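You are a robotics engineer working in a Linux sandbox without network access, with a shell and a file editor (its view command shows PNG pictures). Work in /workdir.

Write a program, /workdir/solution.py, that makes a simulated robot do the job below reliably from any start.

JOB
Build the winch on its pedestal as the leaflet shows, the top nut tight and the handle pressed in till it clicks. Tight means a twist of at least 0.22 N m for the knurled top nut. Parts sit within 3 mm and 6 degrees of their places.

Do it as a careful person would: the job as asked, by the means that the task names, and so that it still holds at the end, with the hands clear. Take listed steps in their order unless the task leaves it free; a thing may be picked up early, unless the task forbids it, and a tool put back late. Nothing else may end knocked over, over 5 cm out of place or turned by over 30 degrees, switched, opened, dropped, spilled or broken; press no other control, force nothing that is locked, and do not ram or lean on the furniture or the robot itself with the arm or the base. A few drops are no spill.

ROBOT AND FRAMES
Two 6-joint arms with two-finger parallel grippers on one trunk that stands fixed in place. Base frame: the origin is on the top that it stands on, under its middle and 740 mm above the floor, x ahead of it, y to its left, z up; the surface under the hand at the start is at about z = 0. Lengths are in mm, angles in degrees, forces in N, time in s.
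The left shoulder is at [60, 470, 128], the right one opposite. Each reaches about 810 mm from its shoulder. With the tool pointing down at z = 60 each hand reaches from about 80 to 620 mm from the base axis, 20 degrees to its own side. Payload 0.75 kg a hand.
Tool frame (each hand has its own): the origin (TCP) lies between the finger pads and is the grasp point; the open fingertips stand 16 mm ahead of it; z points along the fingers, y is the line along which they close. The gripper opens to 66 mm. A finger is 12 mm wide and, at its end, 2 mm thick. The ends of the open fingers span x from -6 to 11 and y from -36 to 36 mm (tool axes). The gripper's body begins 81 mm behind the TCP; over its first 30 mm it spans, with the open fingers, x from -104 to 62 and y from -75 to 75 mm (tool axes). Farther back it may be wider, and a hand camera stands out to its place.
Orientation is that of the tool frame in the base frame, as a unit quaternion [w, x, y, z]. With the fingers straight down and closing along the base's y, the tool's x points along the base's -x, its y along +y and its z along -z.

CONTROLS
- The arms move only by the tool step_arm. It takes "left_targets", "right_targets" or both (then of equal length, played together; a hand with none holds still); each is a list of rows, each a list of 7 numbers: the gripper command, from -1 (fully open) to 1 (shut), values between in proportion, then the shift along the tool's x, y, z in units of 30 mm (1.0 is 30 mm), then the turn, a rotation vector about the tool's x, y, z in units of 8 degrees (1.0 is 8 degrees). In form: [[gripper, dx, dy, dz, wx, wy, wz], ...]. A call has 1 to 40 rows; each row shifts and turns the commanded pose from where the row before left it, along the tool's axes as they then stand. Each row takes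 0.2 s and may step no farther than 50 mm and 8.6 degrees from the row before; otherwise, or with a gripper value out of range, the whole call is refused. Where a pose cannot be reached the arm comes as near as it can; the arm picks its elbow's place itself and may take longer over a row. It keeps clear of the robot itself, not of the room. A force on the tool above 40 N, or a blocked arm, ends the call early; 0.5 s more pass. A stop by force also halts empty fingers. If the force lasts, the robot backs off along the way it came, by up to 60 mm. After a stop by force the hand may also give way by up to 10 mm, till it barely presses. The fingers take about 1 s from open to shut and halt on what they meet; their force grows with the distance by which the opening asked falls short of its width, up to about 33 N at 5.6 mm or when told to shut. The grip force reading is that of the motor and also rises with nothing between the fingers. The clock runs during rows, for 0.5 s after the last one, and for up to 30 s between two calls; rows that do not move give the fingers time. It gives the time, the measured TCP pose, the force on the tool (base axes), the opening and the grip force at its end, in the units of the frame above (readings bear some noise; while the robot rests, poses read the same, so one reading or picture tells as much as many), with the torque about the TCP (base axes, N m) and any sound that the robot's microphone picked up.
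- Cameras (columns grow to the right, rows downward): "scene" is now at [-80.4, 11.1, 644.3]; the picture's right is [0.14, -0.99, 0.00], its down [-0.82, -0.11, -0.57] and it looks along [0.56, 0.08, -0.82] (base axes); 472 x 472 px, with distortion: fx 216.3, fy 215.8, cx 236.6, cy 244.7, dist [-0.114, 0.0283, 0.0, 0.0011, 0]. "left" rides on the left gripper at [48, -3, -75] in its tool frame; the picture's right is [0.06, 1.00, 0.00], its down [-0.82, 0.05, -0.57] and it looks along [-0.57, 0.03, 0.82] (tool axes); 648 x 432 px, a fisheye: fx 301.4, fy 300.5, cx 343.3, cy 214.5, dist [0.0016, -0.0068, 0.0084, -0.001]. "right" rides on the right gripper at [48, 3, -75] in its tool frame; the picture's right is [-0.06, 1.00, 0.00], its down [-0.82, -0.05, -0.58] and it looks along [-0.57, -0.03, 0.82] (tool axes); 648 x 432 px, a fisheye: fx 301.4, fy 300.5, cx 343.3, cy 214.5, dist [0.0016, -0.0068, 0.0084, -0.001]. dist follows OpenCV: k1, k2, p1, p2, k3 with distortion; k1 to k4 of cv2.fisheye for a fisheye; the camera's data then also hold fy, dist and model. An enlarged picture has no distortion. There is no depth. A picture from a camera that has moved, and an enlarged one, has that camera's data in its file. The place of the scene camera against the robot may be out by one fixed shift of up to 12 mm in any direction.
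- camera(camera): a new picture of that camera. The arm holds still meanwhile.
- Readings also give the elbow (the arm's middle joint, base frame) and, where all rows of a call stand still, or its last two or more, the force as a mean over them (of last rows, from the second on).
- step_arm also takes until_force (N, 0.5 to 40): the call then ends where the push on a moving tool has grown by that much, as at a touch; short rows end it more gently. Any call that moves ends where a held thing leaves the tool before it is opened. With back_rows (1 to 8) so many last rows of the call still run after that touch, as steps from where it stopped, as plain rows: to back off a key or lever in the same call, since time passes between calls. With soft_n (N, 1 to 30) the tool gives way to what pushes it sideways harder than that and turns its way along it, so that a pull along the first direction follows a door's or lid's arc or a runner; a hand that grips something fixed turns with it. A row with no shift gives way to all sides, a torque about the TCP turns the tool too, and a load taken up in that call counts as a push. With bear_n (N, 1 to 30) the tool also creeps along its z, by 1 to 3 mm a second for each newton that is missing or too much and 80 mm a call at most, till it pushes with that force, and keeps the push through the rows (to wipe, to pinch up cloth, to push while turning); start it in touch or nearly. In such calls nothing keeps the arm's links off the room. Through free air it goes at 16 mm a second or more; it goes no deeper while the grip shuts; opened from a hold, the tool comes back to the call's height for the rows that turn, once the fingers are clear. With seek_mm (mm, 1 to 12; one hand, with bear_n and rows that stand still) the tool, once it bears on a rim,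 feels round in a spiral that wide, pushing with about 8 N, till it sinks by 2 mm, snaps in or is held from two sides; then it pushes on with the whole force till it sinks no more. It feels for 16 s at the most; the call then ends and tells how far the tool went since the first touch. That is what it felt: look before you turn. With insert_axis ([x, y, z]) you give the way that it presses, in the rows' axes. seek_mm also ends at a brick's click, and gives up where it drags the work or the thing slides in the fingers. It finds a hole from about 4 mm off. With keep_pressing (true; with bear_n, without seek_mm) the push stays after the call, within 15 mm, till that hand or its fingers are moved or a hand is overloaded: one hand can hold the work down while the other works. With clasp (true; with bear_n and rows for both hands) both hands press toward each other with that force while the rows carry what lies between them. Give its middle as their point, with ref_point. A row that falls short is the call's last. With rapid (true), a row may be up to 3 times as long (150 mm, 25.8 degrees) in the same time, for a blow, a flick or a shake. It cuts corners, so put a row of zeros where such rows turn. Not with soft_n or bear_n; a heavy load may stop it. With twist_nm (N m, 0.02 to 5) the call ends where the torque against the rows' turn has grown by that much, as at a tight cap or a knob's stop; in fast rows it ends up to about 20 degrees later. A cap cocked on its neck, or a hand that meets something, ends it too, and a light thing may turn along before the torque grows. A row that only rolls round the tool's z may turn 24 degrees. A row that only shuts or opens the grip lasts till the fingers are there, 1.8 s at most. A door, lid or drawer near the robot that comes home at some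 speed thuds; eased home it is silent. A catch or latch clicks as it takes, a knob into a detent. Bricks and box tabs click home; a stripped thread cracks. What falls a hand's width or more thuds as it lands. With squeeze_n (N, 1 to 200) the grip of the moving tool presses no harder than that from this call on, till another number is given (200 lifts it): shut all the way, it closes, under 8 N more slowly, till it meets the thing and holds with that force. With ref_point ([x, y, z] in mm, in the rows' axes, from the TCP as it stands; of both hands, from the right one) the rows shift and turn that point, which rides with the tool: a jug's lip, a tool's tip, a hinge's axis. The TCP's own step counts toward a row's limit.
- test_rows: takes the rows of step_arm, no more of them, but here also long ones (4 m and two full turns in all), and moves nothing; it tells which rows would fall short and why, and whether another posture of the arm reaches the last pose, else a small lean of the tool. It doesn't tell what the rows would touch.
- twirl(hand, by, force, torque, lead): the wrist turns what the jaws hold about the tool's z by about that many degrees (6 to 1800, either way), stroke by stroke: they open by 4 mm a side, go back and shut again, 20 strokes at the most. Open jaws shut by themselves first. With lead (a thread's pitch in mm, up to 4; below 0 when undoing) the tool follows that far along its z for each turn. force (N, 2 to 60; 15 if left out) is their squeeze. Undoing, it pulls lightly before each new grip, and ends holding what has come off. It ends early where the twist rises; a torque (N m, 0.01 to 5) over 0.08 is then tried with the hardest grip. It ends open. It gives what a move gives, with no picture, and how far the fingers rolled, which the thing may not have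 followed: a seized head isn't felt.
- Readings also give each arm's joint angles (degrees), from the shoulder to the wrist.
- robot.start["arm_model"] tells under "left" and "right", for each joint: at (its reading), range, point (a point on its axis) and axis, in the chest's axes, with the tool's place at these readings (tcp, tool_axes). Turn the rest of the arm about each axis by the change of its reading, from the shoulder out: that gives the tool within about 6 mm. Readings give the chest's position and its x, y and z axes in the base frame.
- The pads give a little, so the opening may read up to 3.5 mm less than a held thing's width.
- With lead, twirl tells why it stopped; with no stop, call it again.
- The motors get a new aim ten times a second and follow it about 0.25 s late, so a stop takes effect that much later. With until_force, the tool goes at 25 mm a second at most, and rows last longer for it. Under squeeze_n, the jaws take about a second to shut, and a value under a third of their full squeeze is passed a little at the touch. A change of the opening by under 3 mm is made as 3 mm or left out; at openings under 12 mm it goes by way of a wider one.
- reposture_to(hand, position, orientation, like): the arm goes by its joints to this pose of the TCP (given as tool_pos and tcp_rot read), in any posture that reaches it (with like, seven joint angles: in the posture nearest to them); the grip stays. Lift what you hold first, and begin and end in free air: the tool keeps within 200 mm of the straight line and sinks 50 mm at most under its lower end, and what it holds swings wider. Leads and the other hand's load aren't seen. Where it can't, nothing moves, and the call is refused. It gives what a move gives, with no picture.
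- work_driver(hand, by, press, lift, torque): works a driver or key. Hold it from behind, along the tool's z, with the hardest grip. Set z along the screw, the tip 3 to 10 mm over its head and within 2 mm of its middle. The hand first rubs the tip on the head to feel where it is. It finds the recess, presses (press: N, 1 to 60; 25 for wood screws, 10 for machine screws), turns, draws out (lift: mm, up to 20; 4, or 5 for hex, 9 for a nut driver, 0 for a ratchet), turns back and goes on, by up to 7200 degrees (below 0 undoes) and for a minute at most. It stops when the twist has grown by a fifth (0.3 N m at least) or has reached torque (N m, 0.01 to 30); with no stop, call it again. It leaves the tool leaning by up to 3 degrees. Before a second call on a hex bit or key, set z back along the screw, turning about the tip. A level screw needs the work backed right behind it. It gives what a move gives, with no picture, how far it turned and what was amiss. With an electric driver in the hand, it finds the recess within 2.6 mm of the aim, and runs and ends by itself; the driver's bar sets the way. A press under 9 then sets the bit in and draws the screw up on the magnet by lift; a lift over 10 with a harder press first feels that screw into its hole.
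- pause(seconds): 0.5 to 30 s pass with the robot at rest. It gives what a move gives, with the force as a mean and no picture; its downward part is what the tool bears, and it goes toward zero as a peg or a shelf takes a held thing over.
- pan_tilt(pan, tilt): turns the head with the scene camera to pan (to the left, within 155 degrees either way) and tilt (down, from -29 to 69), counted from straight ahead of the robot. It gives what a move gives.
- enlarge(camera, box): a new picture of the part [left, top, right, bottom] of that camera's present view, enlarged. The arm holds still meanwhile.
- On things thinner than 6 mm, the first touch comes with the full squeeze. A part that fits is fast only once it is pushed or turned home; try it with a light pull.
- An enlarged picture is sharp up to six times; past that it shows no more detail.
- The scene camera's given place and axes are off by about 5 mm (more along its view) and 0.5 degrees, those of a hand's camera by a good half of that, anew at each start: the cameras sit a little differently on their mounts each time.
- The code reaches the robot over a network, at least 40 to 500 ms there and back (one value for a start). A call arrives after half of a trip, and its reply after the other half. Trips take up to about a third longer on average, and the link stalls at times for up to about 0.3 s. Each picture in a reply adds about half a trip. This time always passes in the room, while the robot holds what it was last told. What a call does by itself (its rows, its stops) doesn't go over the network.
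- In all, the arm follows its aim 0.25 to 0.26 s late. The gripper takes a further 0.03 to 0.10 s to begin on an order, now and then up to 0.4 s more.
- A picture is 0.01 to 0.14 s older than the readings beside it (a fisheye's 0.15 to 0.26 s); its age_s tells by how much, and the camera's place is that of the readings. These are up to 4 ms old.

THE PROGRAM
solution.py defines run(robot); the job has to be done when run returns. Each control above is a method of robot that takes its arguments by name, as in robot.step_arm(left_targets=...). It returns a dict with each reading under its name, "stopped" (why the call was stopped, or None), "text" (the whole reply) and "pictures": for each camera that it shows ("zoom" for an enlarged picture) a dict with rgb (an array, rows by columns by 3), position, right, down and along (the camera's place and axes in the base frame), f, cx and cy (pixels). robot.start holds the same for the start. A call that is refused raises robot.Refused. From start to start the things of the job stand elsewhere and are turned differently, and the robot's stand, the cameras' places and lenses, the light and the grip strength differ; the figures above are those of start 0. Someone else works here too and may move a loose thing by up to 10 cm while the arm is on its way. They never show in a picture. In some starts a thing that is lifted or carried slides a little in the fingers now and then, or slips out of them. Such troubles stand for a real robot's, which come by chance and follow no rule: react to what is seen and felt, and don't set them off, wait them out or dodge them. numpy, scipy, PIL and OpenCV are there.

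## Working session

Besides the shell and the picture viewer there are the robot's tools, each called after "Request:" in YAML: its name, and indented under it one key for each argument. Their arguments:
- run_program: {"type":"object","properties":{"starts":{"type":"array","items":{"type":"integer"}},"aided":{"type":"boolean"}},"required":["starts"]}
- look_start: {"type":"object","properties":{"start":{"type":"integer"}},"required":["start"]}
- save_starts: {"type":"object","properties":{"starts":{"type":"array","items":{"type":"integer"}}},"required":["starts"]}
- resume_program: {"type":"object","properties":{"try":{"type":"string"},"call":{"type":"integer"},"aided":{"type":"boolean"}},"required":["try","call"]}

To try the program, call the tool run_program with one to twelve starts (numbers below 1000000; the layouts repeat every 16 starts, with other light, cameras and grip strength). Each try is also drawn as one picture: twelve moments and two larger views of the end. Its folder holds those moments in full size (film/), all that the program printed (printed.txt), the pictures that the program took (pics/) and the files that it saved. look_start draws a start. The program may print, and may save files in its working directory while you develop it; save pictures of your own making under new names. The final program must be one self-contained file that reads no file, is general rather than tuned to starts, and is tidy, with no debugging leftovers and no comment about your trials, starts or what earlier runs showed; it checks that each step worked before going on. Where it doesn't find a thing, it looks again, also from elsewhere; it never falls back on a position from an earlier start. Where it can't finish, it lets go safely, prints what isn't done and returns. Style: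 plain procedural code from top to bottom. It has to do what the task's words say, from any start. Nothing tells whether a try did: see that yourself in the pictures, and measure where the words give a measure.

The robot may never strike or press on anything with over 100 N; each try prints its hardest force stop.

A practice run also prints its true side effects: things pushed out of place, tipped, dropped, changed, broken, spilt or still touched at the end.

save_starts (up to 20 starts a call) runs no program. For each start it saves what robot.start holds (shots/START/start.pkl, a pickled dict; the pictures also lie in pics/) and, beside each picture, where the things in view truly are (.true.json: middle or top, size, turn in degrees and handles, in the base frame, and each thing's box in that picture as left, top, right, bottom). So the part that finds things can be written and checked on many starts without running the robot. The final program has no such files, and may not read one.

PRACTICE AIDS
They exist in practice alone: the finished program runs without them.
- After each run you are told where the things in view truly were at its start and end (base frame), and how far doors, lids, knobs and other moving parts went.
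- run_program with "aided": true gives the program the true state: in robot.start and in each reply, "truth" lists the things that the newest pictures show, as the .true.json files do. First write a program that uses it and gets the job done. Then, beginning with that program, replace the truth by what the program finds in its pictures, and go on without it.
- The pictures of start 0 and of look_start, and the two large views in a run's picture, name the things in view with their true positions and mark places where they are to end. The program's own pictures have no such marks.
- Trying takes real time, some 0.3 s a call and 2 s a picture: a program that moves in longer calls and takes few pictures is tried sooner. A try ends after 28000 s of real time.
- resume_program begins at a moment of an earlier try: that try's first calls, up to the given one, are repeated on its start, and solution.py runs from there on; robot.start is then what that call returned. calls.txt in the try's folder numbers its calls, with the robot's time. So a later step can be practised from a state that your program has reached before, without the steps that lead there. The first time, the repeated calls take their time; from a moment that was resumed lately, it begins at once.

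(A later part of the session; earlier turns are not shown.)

```bash
cd /workdir; cat /tmp/mc2.txt | tail -30; wc -l src/*.py; ls runs | tail -5
```

```text
3 12 4 pawl True [345.  -0.] [ 28. -96.] no hand can take the pawl 0 0 7 s
   moved gear for pin
15 14 0 pin True [596.  38.] [214.  47.] no hand can take the pin 0 0 5 s
   162 src/00_head.py
    69 src/10_geometry.py
   207 src/20_arm.py
   172 src/30_paths.py
   223 src/40_vision.py
   162 src/50_calibrate.py
    39 src/55_pedestal.py
   267 src/60_parts.py
   260 src/65_survey.py
   322 src/70_plan.py
   449 src/80_handle.py
   196 src/85_hunt.py
    79 src/90_run.py
  2607 total
045_start42
045_start44
045_start47
anypose0.pkl
anypose1.pkl
```

```bash
cd /workdir; cat src/00_head.py src/10_geometry.py src/20_arm.py
```

```text
"""Builds the self-tailing winch on its pedestal, part by part as the leaflet shows."""
import contextlib
import itertools
import re

import cv2
import numpy as np
from numpy.linalg import inv, norm
from scipy.optimize import least_squares
from scipy.spatial.distance import cdist
from scipy.spatial.transform import Rotation
from debug import *  #D

# ---------------------------------------------------------------- the robot
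HANDS = ('left', 'right')
OTHER = {'left': 'right', 'right': 'left'}
SHOULDER = {'left': np.array([60., 470, 128]), 'right': np.array([60., -470, 128])}
TURN_SIGN = {'left': -1, 'right': 1}
UPPER_ARM, FOREARM, HAND_LENGTH = (60, 0, 300), 300, 200
JOINT_RANGE = np.array([[-60, -100, 16, -150, 14, -174], [150, 68, 176, 150, 125, 174]])
PARK_POSTURE = np.array([5., -35, 108, 0, 100, 0])
MAST = [[-45, 0, 0, 0, 0, 65, 700], [0, 0, 0, 0, 0, 58, 40]]
HEAD_POSES = ((0, 58), (15, 52), (-15, 52))
JOINT_SETS = np.array(list(itertools.product((0, 1), repeat=6)))[1:]
FREE_AIR = 28
ESCAPE_STEPS = np.array([12 * np.array(step) / norm(step) for step in itertools.product((-1, 0, 1), (-1, 0, 1), (0, 1))
                         if any(step)])
# The joints give under weight: the links' weights (kg), each joint's softness, and its play, unloaded and per degree of sag.
LINK_WEIGHTS = (0.24, 0.3, 0.67)
SOFTNESS = np.array([0, 0.137, 0.0865, 0.42, 0.324, 0])
PLAY = np.array([[0.26, 0.06, 0.27, 0.13, 0.12, 0.22], [0, 0.47, 0.3, 0.05, 0, 0]])
JITTER = np.array([0.08, 0.1, 0.12, 0.12, 0.15, 0.15])
# How far the six joint readings, the shoulder's place and the camera's seat may be out.
ERROR_SPREAD = np.array([3.] * 6 + [12, 12, 5] + [5] * 3 + [1.2] * 3)
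MAP_SCALE, VIEW_REACH = 1.5, 330
WORK_AREA = [(-50, -570, 0), (780, -570, 0), (780, 700, 0), (-50, 700, 0)]
LOOKOUTS = np.array([(x, y) for y, xs in zip((470, 200, -70, -340), [(140, 350, 560), (560, 350, 140)] * 2) for x in xs])
# The rounds of a search: from where the hands look, and the least merit of a find.
ROUNDS = [(LOOKOUTS, 0.6), (LOOKOUTS + (-70, 90), 0.55), (LOOKOUTS + (60, -90), 0.5)]
FAINTEST_EDGE = 0.004
SEARCH_PATTERN = [(0, 0)] * 2 + [(r * np.cos(a), r * np.sin(a)) for r, n in ((1.3, 6), (2.6, 10))
                                 for a in np.arange(n) * 2 * np.pi / n]

# The gripping face of a finger (x, z in the hand's frame), whose end is at z = 16.
PAD = np.array([(-1.9, 16), (8.1, 16), (13, 0), (-7.6, 0)])

# ---------------------------------------------------------------- the pedestal, from the foot of its post
POST_TOP, BOSS_TOP, POCKET_TOP = 183.1, 37.3, 38
LEVELS = (0, 20, 25)
BOSSES = ((0, 35), (0, -35))
BASE_POCKETS = ((29.9, 22.1, 141), (-29.9, -22.1, -39))
DRUM_POCKETS = ((0, 26, 180), (0, -26, 0))
# The room (radius, top) that the finished winch takes up.
WINCH = ((60, 62), (42, 158), (25, 190))

# ---------------------------------------------------------------- the parts, each from the middle of its foot
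# section: the cut (radius, height) through a round part, over its top from the inside to the outside.
# width: across the fingers.  bite: how far the fingers reach down over the top.  leans: of the hand, camera side up.
# turns: the hand's headings against the part.  alike: the turn after which the part looks the same (any, if left out).
# wall: a grip on the underside (how far off the axis, how much deeper, how wide).  over: the part that it is fitted to.
SMALL_LEANS = (35, 40, 30, -30, -40)
ALL_LEANS = (0, 10, -10, 20, -20, 30, -30, 40, -40, 45, -45, 50, -50, 60, -60, 70, -70)
RIGHTING_LEANS = (40, -40, 45, -45, 50, -50, 55, -55, 60, -60)
RING_LEANS = (40, 25, 10, 0, -15, -30, -40)
KINDS = {
    'pedestal': dict(section=[(0, 120), (8.39, 120), (8.39, 181.6), (9.65, POST_TOP), (13.73, POST_TOP), (14.95, 181.6),
                              (14.95, 50), (18, 50), (18, 25), (61.9, 25), (61.9, 20)], alike=180),
    'pin': dict(section=[(0, 30), (3, 30), (4, 29), (4, 1)], width=8, bite=10, leans=SMALL_LEANS),
    'gear': dict(section=[(4.25, 0), (4.25, 12), (16, 12), (16, 0)], width=31.5, bite=8, leans=SMALL_LEANS,
                 turns=(11.25,), alike=22.5),
    'pawl': dict(section=[(0, 14), (8.5, 14), (8.5, 0)], width=17, bite=6.5, leans=SMALL_LEANS, turns=(90, -90), alike=360),
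    'washer': dict(section=[(15.25, 1), (15.25, 4), (16.25, 5), (24.45, 5), (24.95, 4.5), (24.95, 0.5)], width=50, bite=7,
                   leans=(45,) + RING_LEANS),
    'cage': dict(section=[(15.35, 1), (15.35, 23), (16.35, 24), (20.5, 24), (21, 23.5), (21, 0.5)], width=42, bite=13,
                 leans=(45,) + RING_LEANS),
    'spacer': dict(section=[(15.3, 1), (15.3, 9), (16.3, 10), (19.95, 10), (20.45, 9.5), (20.45, 0.5)], width=41, bite=7,
                   leans=(45,) + RING_LEANS),
    'drum': dict(section=[(21.3, 31), (21.3, 89), (22.3, 90), (39, 90), (39, 86), (31, 83), (28, 79), (28, 48), (30, 45),
                          (57, 33.5), (59.9, 29.5), (59.9, 0)], width=56, bite=30, leans=(-80,),
                 turns=range(0, 180, 15), alike=180, over='cage', weight=0.5),
    'deep jaw': dict(section=[(15.3, 22), (15.3, 33), (16.3, 34), (21, 34), (22, 33), (22, 24), (42, 19), (42, 0), (37, 0),
                              (37, 18)], width=44, bite=7.5, leans=RING_LEANS, wall=(39.2, 4.5, 5.7)),
    'ring': dict(section=[(22.3, 1), (22.3, 8), (23.3, 9), (26.95, 9), (27.45, 8.5), (27.45, 0.5)], width=55, bite=6.5,
                 leans=RING_LEANS),
    'flat jaw': dict(section=[(15.3, 1), (15.3, 14), (16.3, 15), (21, 15), (22, 14), (22, 6.3), (42, 4.5), (42, 2.5),
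                              (28, 0)], width=44, bite=6.5, leans=RING_LEANS, wall=(27.9, 3.5, 28.2)),
    'feeder': dict(section=[(15.25, 1), (15.25, 8), (16.25, 9), (22.45, 9), (22.95, 8.5), (22.95, 0.5)], width=46, bite=6.5,
                   leans=RING_LEANS, turns=(0, 25, -25, 50, -50, 180, 155, -155, 130, -130), alike=360),
    'nut': dict(section=[(15.3, 1), (15.3, 11), (16.3, 12), (24.45, 12), (25, 11.5), (25, 0.5)], width=50.5, bite=8,
                leans=(0, -8, -15, 15, -25, 25, -40)),
    'spindle': dict(section=[(0, 104), (8.6, 104), (8.6, 121), (9.6, 122), (11.95, 122), (12.45, 121.5), (12.45, 100),
                             (8, 100), (8, 1)], width=25, bite=13, leans=(-20, -40, 0, 20, 40, 45, -50), over='nut',
                    weight=0.2),
    'handle': dict(section=[(0, 30), (12, 30), (16, 26), (16, 14), (8.3, 14), (8.3, 1), (7, -0.4)], width=19.5, bite=15,
                   leans=(0, -12, 15, -25, 30, -40, 45, -55, 60), turns=(0, 180), alike=360, over='spindle', weight=0.3),
    'knob': dict(section=[(0, 122), (9, 122), (16, 116), (13.3, 106), (15.5, 79), (14, 43)]),
}
EITHER_WAY_UP = ('pin', 'gear', 'pawl', 'washer', 'cage', 'spacer', 'ring', 'nut')
# The handle's bar from the head to the knob (x, half width, underside, top), and where along it its weight lies.
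BAR = np.array([(13, 11, 16, 28), (178, 8.5, 29, 41)])
KNOB, BALANCE, BAR_THICKNESS = 192, 128, 13
PAWL_TOP = [(-8, 1.55), (-6, 3.63), (-2.85, 3.63), (7.25, 1.47)]
PAWL_SIDE = [(-8.5, 1.7), (-6.2, 4), (-2.8, 4), (8.5, 1.6)]
POCKET_RIMS = ([(-10, 2.5), (-6.7, 5.5), (-2.6, 5.5), (10, 2.9)], [(-11.2, 3), (-7.2, 6.7), (-2.5, 6.7), (11.2, 3.8)])

# ---------------------------------------------------------------- how things look
# A colour is its tones less those of the mat round about, and how much they vary.
COLOURS = {
    'steel': ((0.2, 0.29, 0.02), (0.35, 0.11, 0.09)), 'white': ((0.3, 0.28, 0.02), (0.2, 0.1, 0.07)),
    'black': ((-0.2, 0.27, 0), (0.22, 0.1, 0.07)), 'brass': ((0, 0.5, 0.34), (0.35, 0.15, 0.12)),
    'yellow': ((0.1, 0.33, 0.39), (0.25, 0.13, 0.13)), 'blue': ((0, -0.04, -0.24), (0.3, 0.15, 0.1)),
    'red': ((-0.1, 1, 0.03), (0.4, 0.3, 0.15)), 'wood': ((0.2, 0.38, 0.17), (0.25, 0.1, 0.07)),
    'not mat': ((0, 0, 0), (0.4, 0.1, 0.1)),
}
# The colour of a part, and rings (radius, height) on which it shows from above.
PAINT = {
    'drum': ('steel', (31, 90), (52, 36)), 'deep jaw': ('black', (36, 21), (19, 34)), 'flat jaw': ('black', (36, 5), (19, 15)),
    'cage': ('black', (18, 24)), 'ring': ('yellow', (25, 9)), 'nut': ('brass', (20, 12)), 'gear': ('brass', (9, 12)),
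    'washer': ('white', (20, 5)), 'spacer': ('blue', (18, 10)), 'feeder': ('steel', (19, 9)), 'pin': ('steel', (2, 30)),
    'pawl': ('steel',), 'spindle': ('steel',),
}
# The holders and the leaflet as obstacles (see block), and how parts rest in the rack (y, z, roll).
FURNITURE = {
    'rack': [[0, -46, 0, 27, 69, 0, 19], [0, -152, 0, 27, 39, 0, 6], [0, -146, 0, 27, 3, 0, 12], [0, -169, 0, 27, 3, 0, 12],
             [0, 0, 0, 0, 0, 16, 40]],
    'stand': [[0, 0, 0, 0, 0, 21, 22], [0, 0, 0, 23, 23, 0, 4], [0, 85, 0, 12, 70, 0, 5], [0, 158, 0, 12, 9, 0, 34]],
    'leaflet': [[100 + z / 4, 0, 0, 100 - z / 4, 210, 0, z + 15] for z in range(0, 265, 20)],
}
IN_RACK = {'washer': [(-159, 12, 0), (-141, 11.5, -18), (-177, 11.5, 18)], 'spindle': [(0, 4, 0)]}
BIGGEST_FIRST = (['leaflet'], ['rack'], ['drum'], ['handle'], ['stand'], ['spindle', 'deep jaw', 'flat jaw'],
                 ['cage', 'ring', 'nut', 'gear', 'washer', 'spacer', 'feeder'], ['pawl', 'pin'])

# ---------------------------------------------------------------- the leaflet's steps
# The part, what carries it, its seat there (x, y, z, turn), and the heights over the seat at which it is clear of
# the work, at which its close fit begins, and at which it may be let go.
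DROPS = (2, 10, 20, 35, 50)
STEPS = [dict(zip(('kind', 'on', 'seat', 'clear', 'entry', 'release'), row)) for row in [
    *[('pin', 'pedestal', (x, y, 25, 0), 12.3, 12.3, (1,)) for x, y in BOSSES],
    *[('gear', 'pedestal', (x, y, BOSS_TOP, 0), 17.7, 17.7, (1,)) for x, y in BOSSES],
    *[('pawl', 'pedestal', (x, y, POCKET_TOP - 5, turn), 5, 5, (1,)) for x, y, turn in BASE_POCKETS],
    *[(kind, 'pedestal', (0, 0, z, 0), POST_TOP - z, POST_TOP - z, DROPS)
      for kind, z in (('washer', 52), ('cage', 57), ('spacer', 81), ('cage', 91))],
    ('drum', 'pedestal', (0, 0, 27, 90), 156, 58, (1,)),
    *[('pawl', 'drum', (x, y, 94, turn), 5, 5, (1,)) for x, y, turn in DRUM_POCKETS],
    ('deep jaw', 'pedestal', (0, 0, 117, 0), 66, 45, DROPS[:2]),
    ('ring', 'pedestal', (0, 0, 141, 0), 42, 10, (2, 5)),
    ('flat jaw', 'pedestal', (0, 0, 151, 0), 32, 32, (1,)),
    ('feeder', 'pedestal', (0, 0, 166, 180), 17, 17, (1,)),
    ('nut', 'pedestal', (0, 0, 181, 0), 2, 2, (0,)),
    ('spindle', 'pedestal', (0, 0, 84, 0), 99, 99, (1,)),
    ('handle', 'pedestal', (0, 0, 192, -90), 14, 14, (2,)),
]]

THREAD_LEAD, NUT_TIGHT, NUT_TWIST = 2, 175, 0.35

ARM, JOB = {}, {}


class Trouble(Exception):
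    """A step did not work."""


# ---------------------------------------------------------------- geometry
# Poses are 4 x 4 matrices (or stacks of them), lengths mm, angles degrees.

def about(axis, degrees):
    """The turn about the x, y or z axis (0, 1, 2)."""
    a = np.radians(degrees)
    i, j = (axis + 1) % 3, (axis + 2) % 3
    m = np.zeros(np.shape(a) + (4, 4))
    m[..., axis, axis] = m[..., 3, 3] = 1
    m[..., i, i] = m[..., j, j] = np.cos(a)
    m[..., j, i], m[..., i, j] = np.sin(a), -np.sin(a)
    return m


def shift(x, y, z):
    m = np.tile(np.eye(4), np.broadcast(x, y, z).shape + (1, 1))
    m[..., 0, 3], m[..., 1, 3], m[..., 2, 3] = x, y, z
    return m


def pose(six):
    """The pose of a shift and a rotation vector."""
    m = np.eye(4)
    m[:3, 3] = six[:3]
    m[:3, :3] = cv2.Rodrigues(np.radians(np.asarray(six[3:], float)))[0]
    return m


def six_of(m):
    return np.r_[m[:3, 3], Rotation.from_matrix(m[:3, :3]).as_rotvec(degrees=True)]


def carry(m, points):
    """Points taken through a pose."""
    points = np.asarray(points, float)
    moved = points @ np.swapaxes(m[..., :3, :3], -1, -2)
    return moved + (m[..., :3, 3] if points.ndim == 1 else m[..., None, :3, 3])


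def nudged(m, six, point=(0, 0, 0)):
    """A pose shifted, and turned about a point of its own, along the outer axes."""
    centre = carry(m, point)
    return shift(*centre) @ pose(six) @ shift(*-centre) @ m


def gap(a, b, point=(0, 0, 0)):
    """The nudge that takes pose a to pose b."""
    return np.r_[carry(b, point) - carry(a, point), six_of(b @ inv(a))[3:]]


def wrap(degrees):
    return (degrees + 180) % 360 - 180


def heading(v):
    return np.degrees(np.arctan2(v[..., 1], v[..., 0]))


def lean_of(m):
    """How far a pose's z axis is from upright."""
    return np.degrees(np.arccos(np.clip(m[..., 2, 2], -1, 1)))


def slopes(function, x, step=0.01):
    """A function's value and its derivatives."""
    value = function(x)
    return value, np.stack([(function(x + d) - value) / step for d in step * np.eye(len(x))], -1)


# ---------------------------------------------------------------- the arms' kinematics

def chain(h, q):
    """The elbow, wrist and tool frames at joint angles q."""
    q = np.asarray(q, float)
    s = TURN_SIGN[h]
    elbow = shift(*SHOULDER[h]) @ about(2, s * q[..., 0]) @ about(1, q[..., 1]) @ shift(*UPPER_ARM)
    wrist = elbow @ about(1, q[..., 2]) @ shift(0, 0, FOREARM)
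    tool = wrist @ about(2, s * q[..., 3]) @ about(1, q[..., 4]) @ about(2, s * q[..., 5])
    return elbow, wrist, tool @ shift(0, 0, HAND_LENGTH)


def solve_chain(h, tool):
    """The joint angles of a tool frame; not-a-number beyond the reach."""
    s = TURN_SIGN[h]
    w = tool[..., :3, 3] - HAND_LENGTH * tool[..., :3, 2] - SHOULDER[h]
    upper, offset = norm(UPPER_ARM), np.degrees(np.arctan2(UPPER_ARM[0], UPPER_ARM[2]))
    d = norm(w, axis=-1)
    with np.errstate(invalid='ignore'):
        at_shoulder = np.degrees(np.arccos((upper ** 2 + d ** 2 - FOREARM ** 2) / (2 * upper * d)))
        at_elbow = np.degrees(np.arccos((upper ** 2 + FOREARM ** 2 - d ** 2) / (2 * upper * FOREARM)))
    lift = np.degrees(np.arccos(w[..., 2] / d)) - at_shoulder - offset
    bend = 180 - at_elbow + offset
    m = about(1, -lift - bend) @ about(2, -heading(w)) @ tool
    return np.stack([s * heading(w), lift, bend, s * heading(m[..., :2, 2]), lean_of(m),
                     s * heading(m[..., 2, :2] * [-1, 1])], -1)


def camera_pose(h, q, errors=None):
    """Where a hand's camera truly is at the joint readings q."""
    e = ARM[h]['errors'] if errors is None else errors
    return shift(*e[6:9]) @ chain(h, q + e[:6])[2] @ ARM[h]['mount'] @ pose(e[9:])


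def hand_pose(h, q=None):
    """Where the fingers truly are, now or at the joint readings q."""
    return camera_pose(h, ARM[h]['q'] if q is None else q) @ inv(ARM[h]['eye'])


def joints_for(h, hand):
    """The joint readings at which the fingers truly are at this pose."""
    e = ARM[h]['errors']
    tool = shift(*-e[6:9]) @ hand @ ARM[h]['eye'] @ inv(ARM[h]['mount'] @ pose(e[9:]))
    return solve_chain(h, tool) - e[:6]


def joint_room(q):
    """The degrees left to the nearest joint limit, or till the wrist is over the shoulder; below zero out of reach."""
    lift, bend = np.radians(q[..., 1]), np.radians(q[..., 2])
    outward = UPPER_ARM[0] * np.cos(lift) + UPPER_ARM[2] * np.sin(lift) + FOREARM * np.sin(lift + bend)
    room = np.minimum(q - JOINT_RANGE[0], JOINT_RANGE[1] - q).min(-1)
    return np.nan_to_num(np.minimum(room, (outward - 70) / 4), nan=-90)


def droop(h, q):
    """How far each joint's command lies from its reading at rest, and the friction's play about that."""
    elbow, wrist, tool = chain(h, q + np.eye(7, 6, -1))
    heights = [elbow[:, 2, 3], wrist[:, 2, 3], carry(tool, (-15, 0, -105))[:, 2], carry(tool, (3, 0, 15))[:, 2]]
    energy = np.r_[LINK_WEIGHTS, ARM[h]['weight']] @ heights
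    sag = SOFTNESS * (energy[1:] - energy[0])
    return sag, PLAY[0] + PLAY[1] * abs(sag)


# ---------------------------------------------------------------- moving

def take_readings(reply):
    JOB['clicked'] |= bool(re.search('heard:.*(click|snap)', reply['text']))
    for h, arm in ARM.items():
        tool = shift(*reply[h + '_tool_pos'])
        tool[:3, :3] = Rotation.from_quat(np.roll(reply[h + '_tcp_rot'], -1)).as_matrix()
        arm['q'] = solve_chain(h, tool)
        if joint_room(arm['q']) < -20:
            arm['q'] = np.delete(reply[h + '_joint angles'], 2)
        arm['tool'] = tool
        arm['width'], arm['force'] = reply[h + '_grip_width'], np.array(reply[h + '_force'])
        arm['reply'] = reply  #D


def play(h, aims, **options):
    """Commands a list of joint angles, one a row. Returns why the arm stopped, or None."""
    arm = ARM[h]
    for first in range(0, len(aims), 40):
        part = [arm['aim']] + list(aims[first:first + 40])
        tools = chain(h, part)[2]
        steps = [six_of(inv(a) @ b) / [30, 30, 30, 8, 8, 8] for a, b in zip(tools, tools[1:])]
        rows = [[arm['grip']] + np.where(abs(step) < 1e-9, 0, step).tolist() for step in steps]
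        reply = JOB['robot'].step_arm(**{h + '_targets': rows}, **options)
        arm['aim'] = part[-1]
        take_readings(reply)
        note_call(h, reply)  #D
        stopped = reply['stopped'] or ('out of reach' if 'out of reach' in reply['text'] else None)
        if stopped:
            arm['aim'], arm['adrift'] = arm['q'] + droop(h, arm['q'])[0], True
        if arm['thing'] and ('left the tool' in reply['text'] or arm['width'] < 3):
            kind = arm['thing']['kind']
            part_with(h, pose_of(arm['thing']), 'lost')
            raise Trouble('the %s slipped out' % kind)
        if stopped:
            return stopped
    return None


def spaced(h, way, pace=1.0):
    """Rows along a way of joint angles, each within what a row may step."""
    way = np.array(way)
    fine = np.vstack([way[:1]] + [np.linspace(a, b, 13)[1:] for a, b in zip(way, way[1:])])
    tools = chain(h, fine)[2]
    far = norm(np.diff(tools[:, :3, 3], axis=0), axis=1)
    turned = np.degrees(norm(np.diff(tools[:, :3, :3], axis=0), axis=(1, 2))) / np.sqrt(2)
    cost = np.max([far / 42, turned / 7.5, abs(np.diff(fine, axis=0)).max(1) / 12], 0) / pace
    total = np.r_[0, np.cumsum(cost + 1e-9)]
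    marks = np.linspace(0, total[-1], int(total[-1]) + 2)[1:]
    return list(np.stack([np.interp(marks, total, column) for column in fine.T], 1))


def follow(h, way, pace=1.0, wait=2, **options):
    """Leads the joints' readings along a way, allowing for sag and friction. At the end each joint is aimed at the
    middle of its play, where it does not creep."""
    arm = ARM[h]
    bias = np.clip(arm['bias'], -1, 1)
    aims, last = [arm['aim']], arm['q']
    for q in way:
        sag, slack = droop(h, q)
        aims.append(q + sag + bias + slack * np.clip((q - last) / 0.3, -1, 1))
        last = q
    stopped = play(h, spaced(h, aims, pace) + aims[-1:] * wait + [last + sag + bias], **options)
    lag = aims[-1] - arm['q'] - sag
    arm['bias'] = bias / 2 if stopped else np.clip(bias, lag - slack, lag + slack)
    return stopped


def line(h, start, goal):
    """The joint readings along a straight move of the hand."""
    change = gap(start, goal)
    count = 1 + int(max(norm(change[:3]) / 12, norm(change[3:]) / 5))
    return joints_for(h, np.array([nudged(start, change * k / count) for k in range(1, count + 1)]))


def glide(h, goal, pace=0.5, wait=2):
    way = line(h, hand_pose(h), goal)
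    if joint_room(way).min() < -3:
        raise Trouble('the %s arm cannot reach' % h)
    return follow(h, way, pace, wait)


def withdraw(h, goal):
    """Draws the hand back toward a pose, as far as the arm reaches."""
    way = line(h, hand_pose(h), goal)
    way = way[:np.r_[joint_room(way) < -3, True].argmax()]
    if len(way):
        follow(h, way, 0.3)


def creep(h, goal, point, tolerance):
    """One small correction toward a hand pose. Friction and the motors' jitter make every joint that moves
    miss a little, so only those move that are worth it; the others are aimed at the middle of their play."""
    arm = ARM[h]
    q = arm['q']
    sag, slack = droop(h, q)
    miss, effect = slopes(lambda x: gap(goal, hand_pose(h, x), point) / tolerance, q)
    best = None
    for moving in JOINT_SETS:
        part = effect * moving
        change = -np.linalg.solve(part.T @ part + 0.3 * np.eye(6), part.T @ miss)
        cost = norm(miss + effect @ change) ** 2 + norm(part * JITTER) ** 2
        if best is None or cost < best[0]:
            best = cost, change
    rest = q + best[1] + sag + arm['bias']
    aim = rest + slack * np.sign(best[1].round(4))
    stopped = play(h, spaced(h, [arm['aim'], aim], 0.25) + [aim] * 2 + [rest])
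    lag, moved = aim - arm['q'] - sag, arm['q'] - q
    bias = np.where(abs(moved) > 0.08, 0.5 * (arm['bias'] + lag - slack * np.sign(moved)), arm['bias'])
    arm['bias'] = np.clip(bias, lag - slack, lag + slack)
    note_creep(h, best[1], moved, arm['bias'])  #D
    return stopped


def settle(h, goal, point=(0, 0, 0), across=0.5, up=1.0, turn=0.8, tries=12):
    """Brings a point of the hand to its place at this pose. Tells whether it got within the tolerances."""
    tolerance = np.array([across, across, up, turn, turn, turn])
    for attempt in range(tries + 1):
        miss = gap(goal, hand_pose(h), point) / tolerance
        note_settle(h, attempt, miss * tolerance)  #D
        if max(norm(miss[:2]), abs(miss[2:]).max()) < 1 + 0.6 * attempt / tries:
            return True
        if attempt == tries or creep(h, goal, point, tolerance):
            return False


def set_fingers(h, width):
    """Opens the fingers to a width; at 0 they shut on what is between them."""
    arm = ARM[h]
    grip = float(np.clip(1 - width / 33, -1, 1))
    if grip != arm['grip']:
        arm['grip'] = grip
        play(h, [arm['aim']] * 2)


def reposture(h, q):
    """Goes by the robot's own joint move, after which the commanded pose is known exactly."""
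    tool = chain(h, q)[2]
    take_readings(JOB['robot'].reposture_to(
        hand=h, position=tool[:3, 3].tolist(), like=np.insert(q, 2, 0).tolist(),
        orientation=np.roll(Rotation.from_matrix(tool[:3, :3]).as_quat(), 1).tolist()))
    ARM[h].update(aim=np.array(q, float), adrift=False)
```

```bash
cd /workdir; cat src/30_paths.py src/40_vision.py
```

```text
# ---------------------------------------------------------------- keeping clear
# An obstacle is an upright rounded block: x, y, turn, half length, half width, rounding, top.

def block(x, y, radius, top, turn=0, length=0, width=0):
    return [x, y, turn, length, width, radius, top]


def hand_balls(width):
    """Balls (x, y, z, radius) that stand for a gripper with its fingers this far apart."""
    balls = []
    for z in (16, 10, 3, -5, -14, -24, -34, -45):
        k = (16 - z) / 61
        for x in np.linspace(-2.5 - 23.5 * k, 8.5 + 20.5 * k, 3 + int(4 * k)):
            balls += [(x, s * (width / 2 + t), z, 0) for s in (-1, 1) for t in (0, 2.5 + 21.5 * k)]
    balls += [(x, s * (width / 2 + t), -58, 0) for x in (-19, 0, 19) for s in (-1, 1) for t in (0, 12, 24)]
    balls += [(x, y, z, 0) for x, z in ((19, -70), (0, -70), (-19, -70), (30, -94), (-30, -94))
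              for y in np.linspace(-75, 75, 13)]
    balls += [(x, y, z, 0) for x, z in ((-87, -90), (-95, -93), (-104, -113), (-68, -130), (-70, -97), (-50, -100))
              for y in (-22, -7, 7, 22)]
    balls += [(x, y, z, 0) for x, z in ((54, -70), (63, -83), (50, -93), (41, -80)) for y in (-11, 0, 11)]
    balls += [(0, y, -115, 33) for y in (-15, 15)] + [(0, 0, z, 36) for z in (-145, -175, -200, -225)]
    return np.array(balls, float)


def distances(balls, obstacles):
    """How far each ball is from the nearest obstacle."""
    o = np.array(obstacles, float).reshape(-1, 7)
    flat = balls.reshape(-1, 4)
    near = flat[:, 2] - flat[:, 3]
    for x, y, turn, length, width, radius, top in o:
        size = np.hypot(length, width) + radius + 80
        k = np.flatnonzero((abs(flat[:, 0] - x) < size) & (abs(flat[:, 1] - y) < size) & (flat[:, 2] < top + 80))
        local = abs((flat[k, :2] - (x, y)) @ about(2, turn)[:2, :2])
        side = norm(np.maximum(local - (length, width), 0), axis=1) - radius
        above = flat[k, 2] - top
        apart = np.where((side > 0) & (above > 0), np.hypot(side, above), np.maximum(side, above))
        near[k] = np.minimum(near[k], apart - flat[k, 3])
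    return near.reshape(balls.shape[:-1])


def arm_balls(h, q, width, load=None):
    """The balls of a hand, of what it holds and of its forearm, at a stack of joint readings."""
    own = hand_balls(width) if load is None else np.vstack([hand_balls(width), load])
    elbow, wrist, _ = chain(h, q + ARM[h]['errors'][:6])
    forearm = np.stack([elbow[:, :3, 3] * k + wrist[:, :3, 3] * (1 - k) for k in np.linspace(0.15, 1, 6)], 1)
    centres = np.concatenate([carry(hand_pose(h, q), own[:, :3]), forearm + ARM[h]['errors'][6:9]], 1)
    radii = np.broadcast_to(np.r_[own[:, 3], [42] * 6], centres.shape[:2])
    return np.dstack([centres, radii])


def present_balls(h):
    return arm_balls(h, ARM[h]['q'][None], ARM[h]['width'], ARM[h]['load'])[0]


def clearance(h, q, width, obstacles, load=None, tips=0, theirs=None):
    """The least distance of an arm from the obstacles, the top and the other arm, for a stack of joint readings.
    The fingers' ends count as so much (tips) farther off; theirs are the other arm's balls, if not its present ones."""
    q = np.atleast_2d(q)
    clear = np.full(len(q), -99.0)
    ok = joint_room(q) > -10
    if ok.any():
        balls = arm_balls(h, q[ok], width, load)
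        apart = distances(balls, obstacles)
        own = hand_balls(width)
        apart[:, :len(own)] += tips * np.clip((own[:, 2] + 20) / 30, 0, 1)
        clear[ok] = apart.min(1)
    theirs = present_balls(OTHER[h]) if theirs is None else theirs
    if ok.any() and len(theirs):
        theirs = np.vstack([theirs[theirs[:, 3] > 0], theirs[::3]])
        mine = np.concatenate([balls[:, ::3], balls[:, -12:]], 1)
        between = cdist(mine[..., :3].reshape(-1, 3), theirs[:, :3]) - theirs[:, 3] - mine[..., 3].reshape(-1, 1)
        clear[ok] = np.minimum(clear[ok], between.reshape(len(mine), -1).min(1) - 20)
    return clear


def risen(h, q, height):
    """A way straight up by this height, drawn in toward the shoulder where the arm's reach ends."""
    start = hand_pose(h, q)
    inward = SHOULDER[h][:2] - start[:2, 3]
    way, drawn = [], 0
    for up in np.arange(20, height + 10, 20):
        pulls = drawn + np.arange(0, 45, 4.0)
        x, y = np.outer(inward / norm(inward), pulls)
        options = joints_for(h, shift(x, y, up) @ start)
        good = (joint_room(options) > min(1, joint_room(q) - 1)) & (abs(options - q).max(1) < 90)
        if not good.any():
            break
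        q, drawn = options[good.argmax()], pulls[good.argmax()]
        way.append(q)
    return way


def escape(h, q, obstacles):
    """A way from the joint readings q out into free air, each step toward the most room."""
    arm = ARM[h]
    way, clear = [q], clearance(h, q, arm['width'], obstacles, arm['load'])[0]
    while clear < FREE_AIR + 4 and len(way) < 20:
        options = joints_for(h, shift(*ESCAPE_STEPS.T) @ hand_pose(h, way[-1]))
        good = (joint_room(options) > min(1, joint_room(q) - 1)) & (abs(options - way[-1]).max(1) < 25)
        clears = np.where(good, clearance(h, options, arm['width'], obstacles, arm['load']), -99)
        best = (clears + 0.25 * ESCAPE_STEPS[:, 2]).argmax()
        if clears[best] < clear - 0.5:
            break
        way.append(options[best])
        clear = clears[best]
    return way


def through(knots):
    return [q for a, b in zip(knots, knots[1:]) for q in np.linspace(a, b, 3 + int(abs(b - a).max() / 2.5))[1:]]


def detour(h, ends, clear_of, wanted):
    """The shortest way between two postures that keeps a wanted clearance, by way of a posture round about each:
    for choice one straight above it. None if there is none."""
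    random, knots, costs = np.random.default_rng(0), [], []
    for q in ends:
        above = np.array([q] + risen(h, q, 320)[1::2])
        around = above[random.integers(len(above), size=70)] + random.normal(size=(70, 6)) * np.linspace(3, 35, 70)[:, None]
        options = np.vstack([above, np.clip(around, JOINT_RANGE[0] + 5, JOINT_RANGE[1] - 5)])
        good = (clear_of(options) >= wanted) & (joint_room(options) > min(1, joint_room(q) - 1))
        knots.append(options[good])
        costs.append((norm(options - q, axis=1) + 50 * (np.arange(len(options)) >= len(above)))[good])
    cost = costs[0][:, None] + cdist(*knots) + costs[1]
    for attempt in range(120 if cost.size else 0):
        i, j = np.unravel_index(cost.argmin(), cost.shape)
        if np.isinf(cost[i, j]):
            break
        stops = [ends[0], knots[0][i], knots[1][j], ends[1]]
        for leg, blocked in ((0, np.s_[i]), (2, np.s_[:, j]), (1, np.s_[i, j])):
            if clear_of(through(stops[leg:leg + 2])).min() < wanted:
                cost[blocked] = np.inf
                break
        else:
            return through(stops)
    return None


def route(h, goal, obstacles):
    """A clear way to the joint readings goal: straight, or else out into free air, round about and in again."""
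    arm = ARM[h]

    def clear_of(way):
        return clearance(h, np.array(way), arm['width'], obstacles, arm['load'])
    way = through([arm['q'], goal])
    hands = hand_pose(h, np.array(way))[:, :3, 3]
    wanted = [clear_of(q) - 2 + 0.25 * norm(hands - hand_pose(h, q)[:3, 3], axis=1) for q in (arm['q'], goal)]
    if (clear_of(way) > np.minimum(FREE_AIR, np.min(wanted, 0))).all():
        return way
    out, back = escape(h, arm['q'], obstacles), escape(h, goal, obstacles)
    for wanted in (FREE_AIR, 14):
        way = detour(h, (out[-1], back[-1]), clear_of, min(wanted, clear_of([out[-1], back[-1]]).min() - 2))
        if way:
            return out[1:] + way + back[-2::-1]
    raise Trouble('no clear way for the %s arm' % h)


def travel(h, goal):
    """Takes an arm through free air to the joint readings goal."""
    arm = ARM[h]
    if arm['adrift']:
        reposture(h, arm['aim'])
    stopped = follow(h, route(h, goal, all_obstacles()), 0.7 if arm['load'] is not None else 1.0, 3)
    if stopped:
        raise Trouble('the %s arm was stopped on its way: %s' % (h, stopped))


def park(h):
    if abs(ARM[h]['q'] - PARK_POSTURE).max() > 5:
        travel(h, PARK_POSTURE)


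# ---------------------------------------------------------------- cameras

def given_pose(picture):
    m = shift(*picture['position'])
    u, _, v = np.linalg.svd(np.array([picture['right'], picture['down'], picture['along']], float).T)
    m[:3, :3] = u @ v
    return m


def project(picture, points):
    """The pixels of points given in the camera's own frame."""
    x, y, z = points[..., 0], points[..., 1], points[..., 2]
    k = picture.get('dist')
    if picture.get('model') == 'fisheye':
        r = np.hypot(x, y) + 1e-9
        angle = np.arctan2(r, z)
        scale = angle * np.polyval([k[3], k[2], k[1], k[0], 1], angle ** 2) / r
        u, v = x * scale, y * scale
    else:
        u, v = x / np.maximum(z, 1e-3), y / np.maximum(z, 1e-3)
        if k is not None:
            r2 = np.minimum(u * u + v * v, 4)
            scale = np.polyval([k[4], k[1], k[0], 1], r2)
            u, v = (u * scale + 2 * k[2] * u * v + k[3] * (r2 + 2 * u * u),
                    v * scale + 2 * k[3] * u * v + k[2] * (r2 + 2 * v * v))
    return np.stack([picture['f'] * u + picture['cx'], picture.get('fy', picture['f']) * v + picture['cy']], -1)


def pixels(picture, points):
    """The pixels of points of the room."""
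    return project(picture, carry(inv(picture['pose']), points))


def snap(camera, points=None, margin=10):
    """A new picture; with points (in the camera's own frame), an enlarged one that takes them in."""
    if points is None:
        reply = JOB['robot'].camera(camera=camera)
    else:
        whole = JOB['lens'][camera]
        size = np.array(whole['rgb'].shape[1::-1])
        spots = np.clip(project(whole, np.asarray(points, float)), 0, size)
        half = np.clip(np.ptp(spots, axis=0).max() / 2 + margin, 40, size.min() / 2)
        middle = np.clip((spots.min(0) + spots.max(0)) / 2, half, size - half)
        reply = JOB['robot'].enlarge(camera=camera, box=[int(v) for v in np.r_[middle - half, middle + half]])
    picture = dict(next(iter(reply['pictures'].values())), camera=camera)
    if camera in ARM:
        picture.update(q=ARM[camera]['q'], width=ARM[camera]['width'], pose=camera_pose(camera, ARM[camera]['q']))
    else:
        picture['pose'] = given_pose(picture)
    note_picture(picture, reply)  #D
    return picture


def sample(image, spots):
    spots = spots.astype(np.float32)
    return cv2.remap(image, spots[..., 0], spots[..., 1], cv2.INTER_LINEAR, borderMode=cv2.BORDER_REPLICATE)


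def tones(picture):
    """Log brightness and two colour differences, in which an edge is as strong in shade as in light."""
    if 'tones' not in picture:
        level = np.log(cv2.GaussianBlur(picture['rgb'].astype(np.float32), (0, 0), 1.0) + 4) / 2
        picture['tones'] = np.dstack([level.mean(2), 1.5 * (level[..., 0] - level[..., 1]), level[..., 1] - level[..., 2]])
    return picture['tones']


def grain(picture):
    """How strong an edge the picture's grain alone may make at each pixel."""
    if 'grain' not in picture:
        rough = np.uint8(np.minimum(4000 * norm(cv2.Laplacian(tones(picture), -1), axis=2), 255))
        picture['grain'] = np.float32(cv2.medianBlur(rough, 31) * 1.15 / 4000)
    return picture['grain']


# ---------------------------------------------------------------- fitting a thing's edges to pictures
# Edges are rows of a point and the direction of the edge there, in the thing's own frame.

def circle(radius, z, centre=(0, 0), count=40):
    a = (np.arange(count) + 0.5) * 2 * np.pi / count
    return np.c_[centre[0] + radius * np.cos(a), centre[1] + radius * np.sin(a), np.full(count, z),
                 -np.sin(a), np.cos(a), np.zeros(count)]


def segment(a, b, count=8):
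    a, b = np.array(a, float), np.array(b, float)
    return np.c_[a + (np.arange(count)[:, None] + 0.5) / count * (b - a), np.tile((b - a) / norm(b - a), (count, 1))]


def polygon(corners, z, spacing=1.5):
    corners = np.c_[corners, np.full(len(corners), z)]
    return np.vstack([segment(a, b, 1 + int(norm(b - a) / spacing)) for a, b in zip(corners, np.roll(corners, -1, 0))])


def flanks(low, high, eye, count=10):
    """The two outlines, seen from the eye, of an upright cylinder or cone between two circles (radius, height)."""
    (r0, z0), (r1, z1) = low, high
    at_eye = r0 + (r1 - r0) * (eye[2] - z0) / (z1 - z0)
    spread = np.degrees(np.arccos(np.clip(at_eye / (norm(eye[:2]) + 1e-9), -1, 1)))
    ways = [about(2, heading(eye) + s * spread)[:2, 0] for s in (-1, 1)]
    return np.vstack([segment([*r0 * way, z0], [*r1 * way, z1], count) for way in ways])


def behind(points, eye, radius, low, high, centre=(0, 0)):
    """Which points an upright cylinder hides from the eye."""
    ray, start = eye - points[:, :3], points[:, :2] - centre
    a, b = (ray[:, :2] ** 2).sum(1) + 1e-9, (start * ray[:, :2]).sum(1)
    square = b * b - a * ((start ** 2).sum(1) - radius ** 2)
    root = np.sqrt(np.maximum(square, 0))
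    levels = np.sort((np.array([low, high]) - points[:, 2:3]) / (ray[:, 2:] + 1e-9), axis=1)
    enter = np.maximum(np.maximum((-b - root) / a, levels[:, 0]), 0)
    return (square > 0) & (np.minimum(np.minimum((root - b) / a, levels[:, 1]), 1) > enter)


def edge_pixels(picture, seen, edges):
    """Where edges lie in a picture, and their normals; seen is the thing's pose in the camera's frame."""
    spots = project(picture, carry(seen, edges[:, :3]))
    along = project(picture, carry(seen, edges[:, :3] + 0.1 * edges[:, 3:6])) - spots
    along /= norm(along, axis=1, keepdims=True) + 1e-12
    return spots, along[:, ::-1] * [-1, 1]


def uncovered(picture, spots, border=4):
    """Which pixels lie in the picture and are not behind the camera's own fingers."""
    height, width = picture['rgb'].shape[:2]
    inside = ((spots > border) & (spots < (width - border - 1, height - border - 1))).all(-1)
    if 'fingers' not in picture:
        picture['fingers'] = finger_mask(picture)
    return inside & (picture['fingers'][np.clip(spots[..., 1], 0, height - 1).astype(int),
                                        np.clip(spots[..., 0], 0, width - 1).astype(int)] == 0)


def nearest_edges(picture, spots, normals, reach):
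    """How far along each normal the likeliest edge of the picture lies, and its strength."""
    steps = np.arange(-reach - 2, reach + 3.0)
    across = spots[:, None] + steps[:, None] * normals[:, None]
    strip = sum(sample(tones(picture), across + k * normals[:, None, ::-1] * [-1, 1]) for k in (-2, 0, 2)) / 3
    slope = norm(strip[:, 2:] - strip[:, :-2], axis=2) / 2
    peaks = (slope[:, 1:-1] >= slope[:, 2:]) & (slope[:, 1:-1] > slope[:, :-2])
    score = peaks * np.sqrt(slope[:, 1:-1]) * np.exp(-(steps[2:-2] / reach) ** 2)
    rows, best = np.arange(len(spots)), score.argmax(1) + 1
    before, top, after = slope[rows, best - 1], slope[rows, best], slope[rows, best + 1]
    offset = steps[best + 1] + np.clip(0.5 * (before - after) / (before - 2 * top + after - 1e-12), -0.5, 0.5)
    return offset, top * (score.max(1) > 0)


def fit_edges(pictures, edges_from, seen_in, x, spread, reaches=(10, 6, 4, 3), prior=None):
    """Fits the numbers x so that a thing's edges lie on those of the pictures. seen_in(x, picture) is the thing's
    pose in the camera's frame, edges_from(eye, picture) its visible edges, spread how far x may be from the prior.
    Returns x, the share of the visible edges that were met, their number, and what the pictures tell about x."""
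    x = np.array(x, float)
    prior = x.copy() if prior is None else prior
    stiffness = np.diag(1 / np.asarray(spread, float) ** 2)
    for reach in reaches:
        misses, effects, firm, count = [np.zeros(0)], [np.zeros((0, len(x)))], [np.zeros(0, bool)], 0
        for picture in pictures:
            seen = seen_in(x, picture)
            edges = edges_from(inv(seen)[:3, 3], picture)
            spots, normals = edge_pixels(picture, seen, edges)
            keep = uncovered(picture, spots)
            if not keep.any():
                continue
            edges, spots, normals = edges[keep], spots[keep], normals[keep]
            offset, strength = nearest_edges(picture, spots, normals, reach)
            effect = slopes(lambda y: (project(picture, carry(seen_in(y, picture), edges[:, :3])) * normals).sum(1), x)[1]
            misses.append(-offset[strength > FAINTEST_EDGE])
            effects.append(effect[strength > FAINTEST_EDGE])
            firm.append((strength > sample(grain(picture), spots[None])[0])[strength > FAINTEST_EDGE])
            count += len(edges)
        miss, effect, change = np.concatenate(misses), np.vstack(effects), np.zeros(len(x))
        for scale in np.linspace(reach / 2, reach / 5, 8):
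            weight = 1 / (1 + ((miss + effect @ change) / scale) ** 2) ** 2
            told = effect.T @ (effect * weight[:, None])
            change = -np.linalg.solve(told + stiffness, effect.T @ (weight * miss) + stiffness @ (x - prior))
        x += change
    met = (abs(miss + effect @ change) < 1.2) & np.concatenate(firm)
    return x, met.sum() / max(count, 1), count, told


def ridges_of(picture, shrink):
    """How much each pixel of a shrunken picture stands out as an edge, for eight directions."""
    if shrink not in picture:
        small = cv2.resize(tones(picture), None, fx=1 / shrink, fy=1 / shrink, interpolation=cv2.INTER_AREA)
        small = cv2.GaussianBlur(small, (0, 0), 1.0)
        free = uncovered(picture, (np.dstack(np.meshgrid(*map(np.arange, small.shape[1::-1]))) + 0.5) * shrink)
        gx, gy = cv2.Sobel(small, -1, 1, 0) / 8, cv2.Sobel(small, -1, 0, 1) / 8
        picture[shrink] = []
        for a in np.arange(8) * np.pi / 8:
            ridge = norm(gx * np.float32(np.cos(a)) + gy * np.float32(np.sin(a)), axis=2)
            ridge /= ridge + 0.02
            picture[shrink].append(np.pad((ridge - cv2.GaussianBlur(ridge, (0, 0), 6)) * free, 70))
    return picture[shrink]


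def match_map(picture, seen, edges, reach):
    """How well a thing's edges, at this pose in the camera's frame, match a picture when they are slid by up to reach
    pixels: a square map of the slides, and how many pixels its cells are wide."""
    shrink = round(max(1.0, reach / 30), 1)
    ridges, r = ridges_of(picture, shrink), int(reach / shrink) + 1
    spots, normals = edge_pixels(picture, seen, edges)
    match = np.zeros((2 * r + 1, 2 * r + 1), np.float32)
    corners = np.round((spots + 0.5) / shrink - 0.5).astype(int) + 70 - r
    for (u, v), k in zip(corners, np.round(heading(normals) / 22.5).astype(int) % 8):
        if 0 <= u < ridges[k].shape[1] - 2 * r and 0 <= v < ridges[k].shape[0] - 2 * r:
            match += ridges[k][v:v + 2 * r + 1, u:u + 2 * r + 1]
    return match / max(len(edges), 1), shrink


def match_poses(picture, seen, edges, cell):
    """How well a thing's edges match a picture, blurred to cells of so many pixels, at some poses near the first."""
    shrink = round(max(1.0, cell), 1)
    spots = (project(picture, carry(seen, edges[:, :3])) + 0.5) / shrink + 69.5
    ways = np.round(heading(edge_pixels(picture, seen[0], edges)[1]) / 22.5).astype(int) % 8
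    return sum(sample(ridges_of(picture, shrink)[k], spots[:, ways == k]).sum(1) for k in set(ways)) / max(len(edges), 1)


def slide_to_match(picture, guesses, edges, reach):
    """Of some guesses at a thing's pose in the camera's frame, the one that matches the picture best when it is
    slid by up to reach pixels. Returns its index and the slide."""
    maps, shrinks = zip(*[match_map(picture, seen, edges, reach) for seen in guesses])
    index, v, u = np.unravel_index(np.argmax(maps), np.shape(maps))
    return index, (np.array([u, v]) - len(maps[0]) // 2) * shrinks[0]
```

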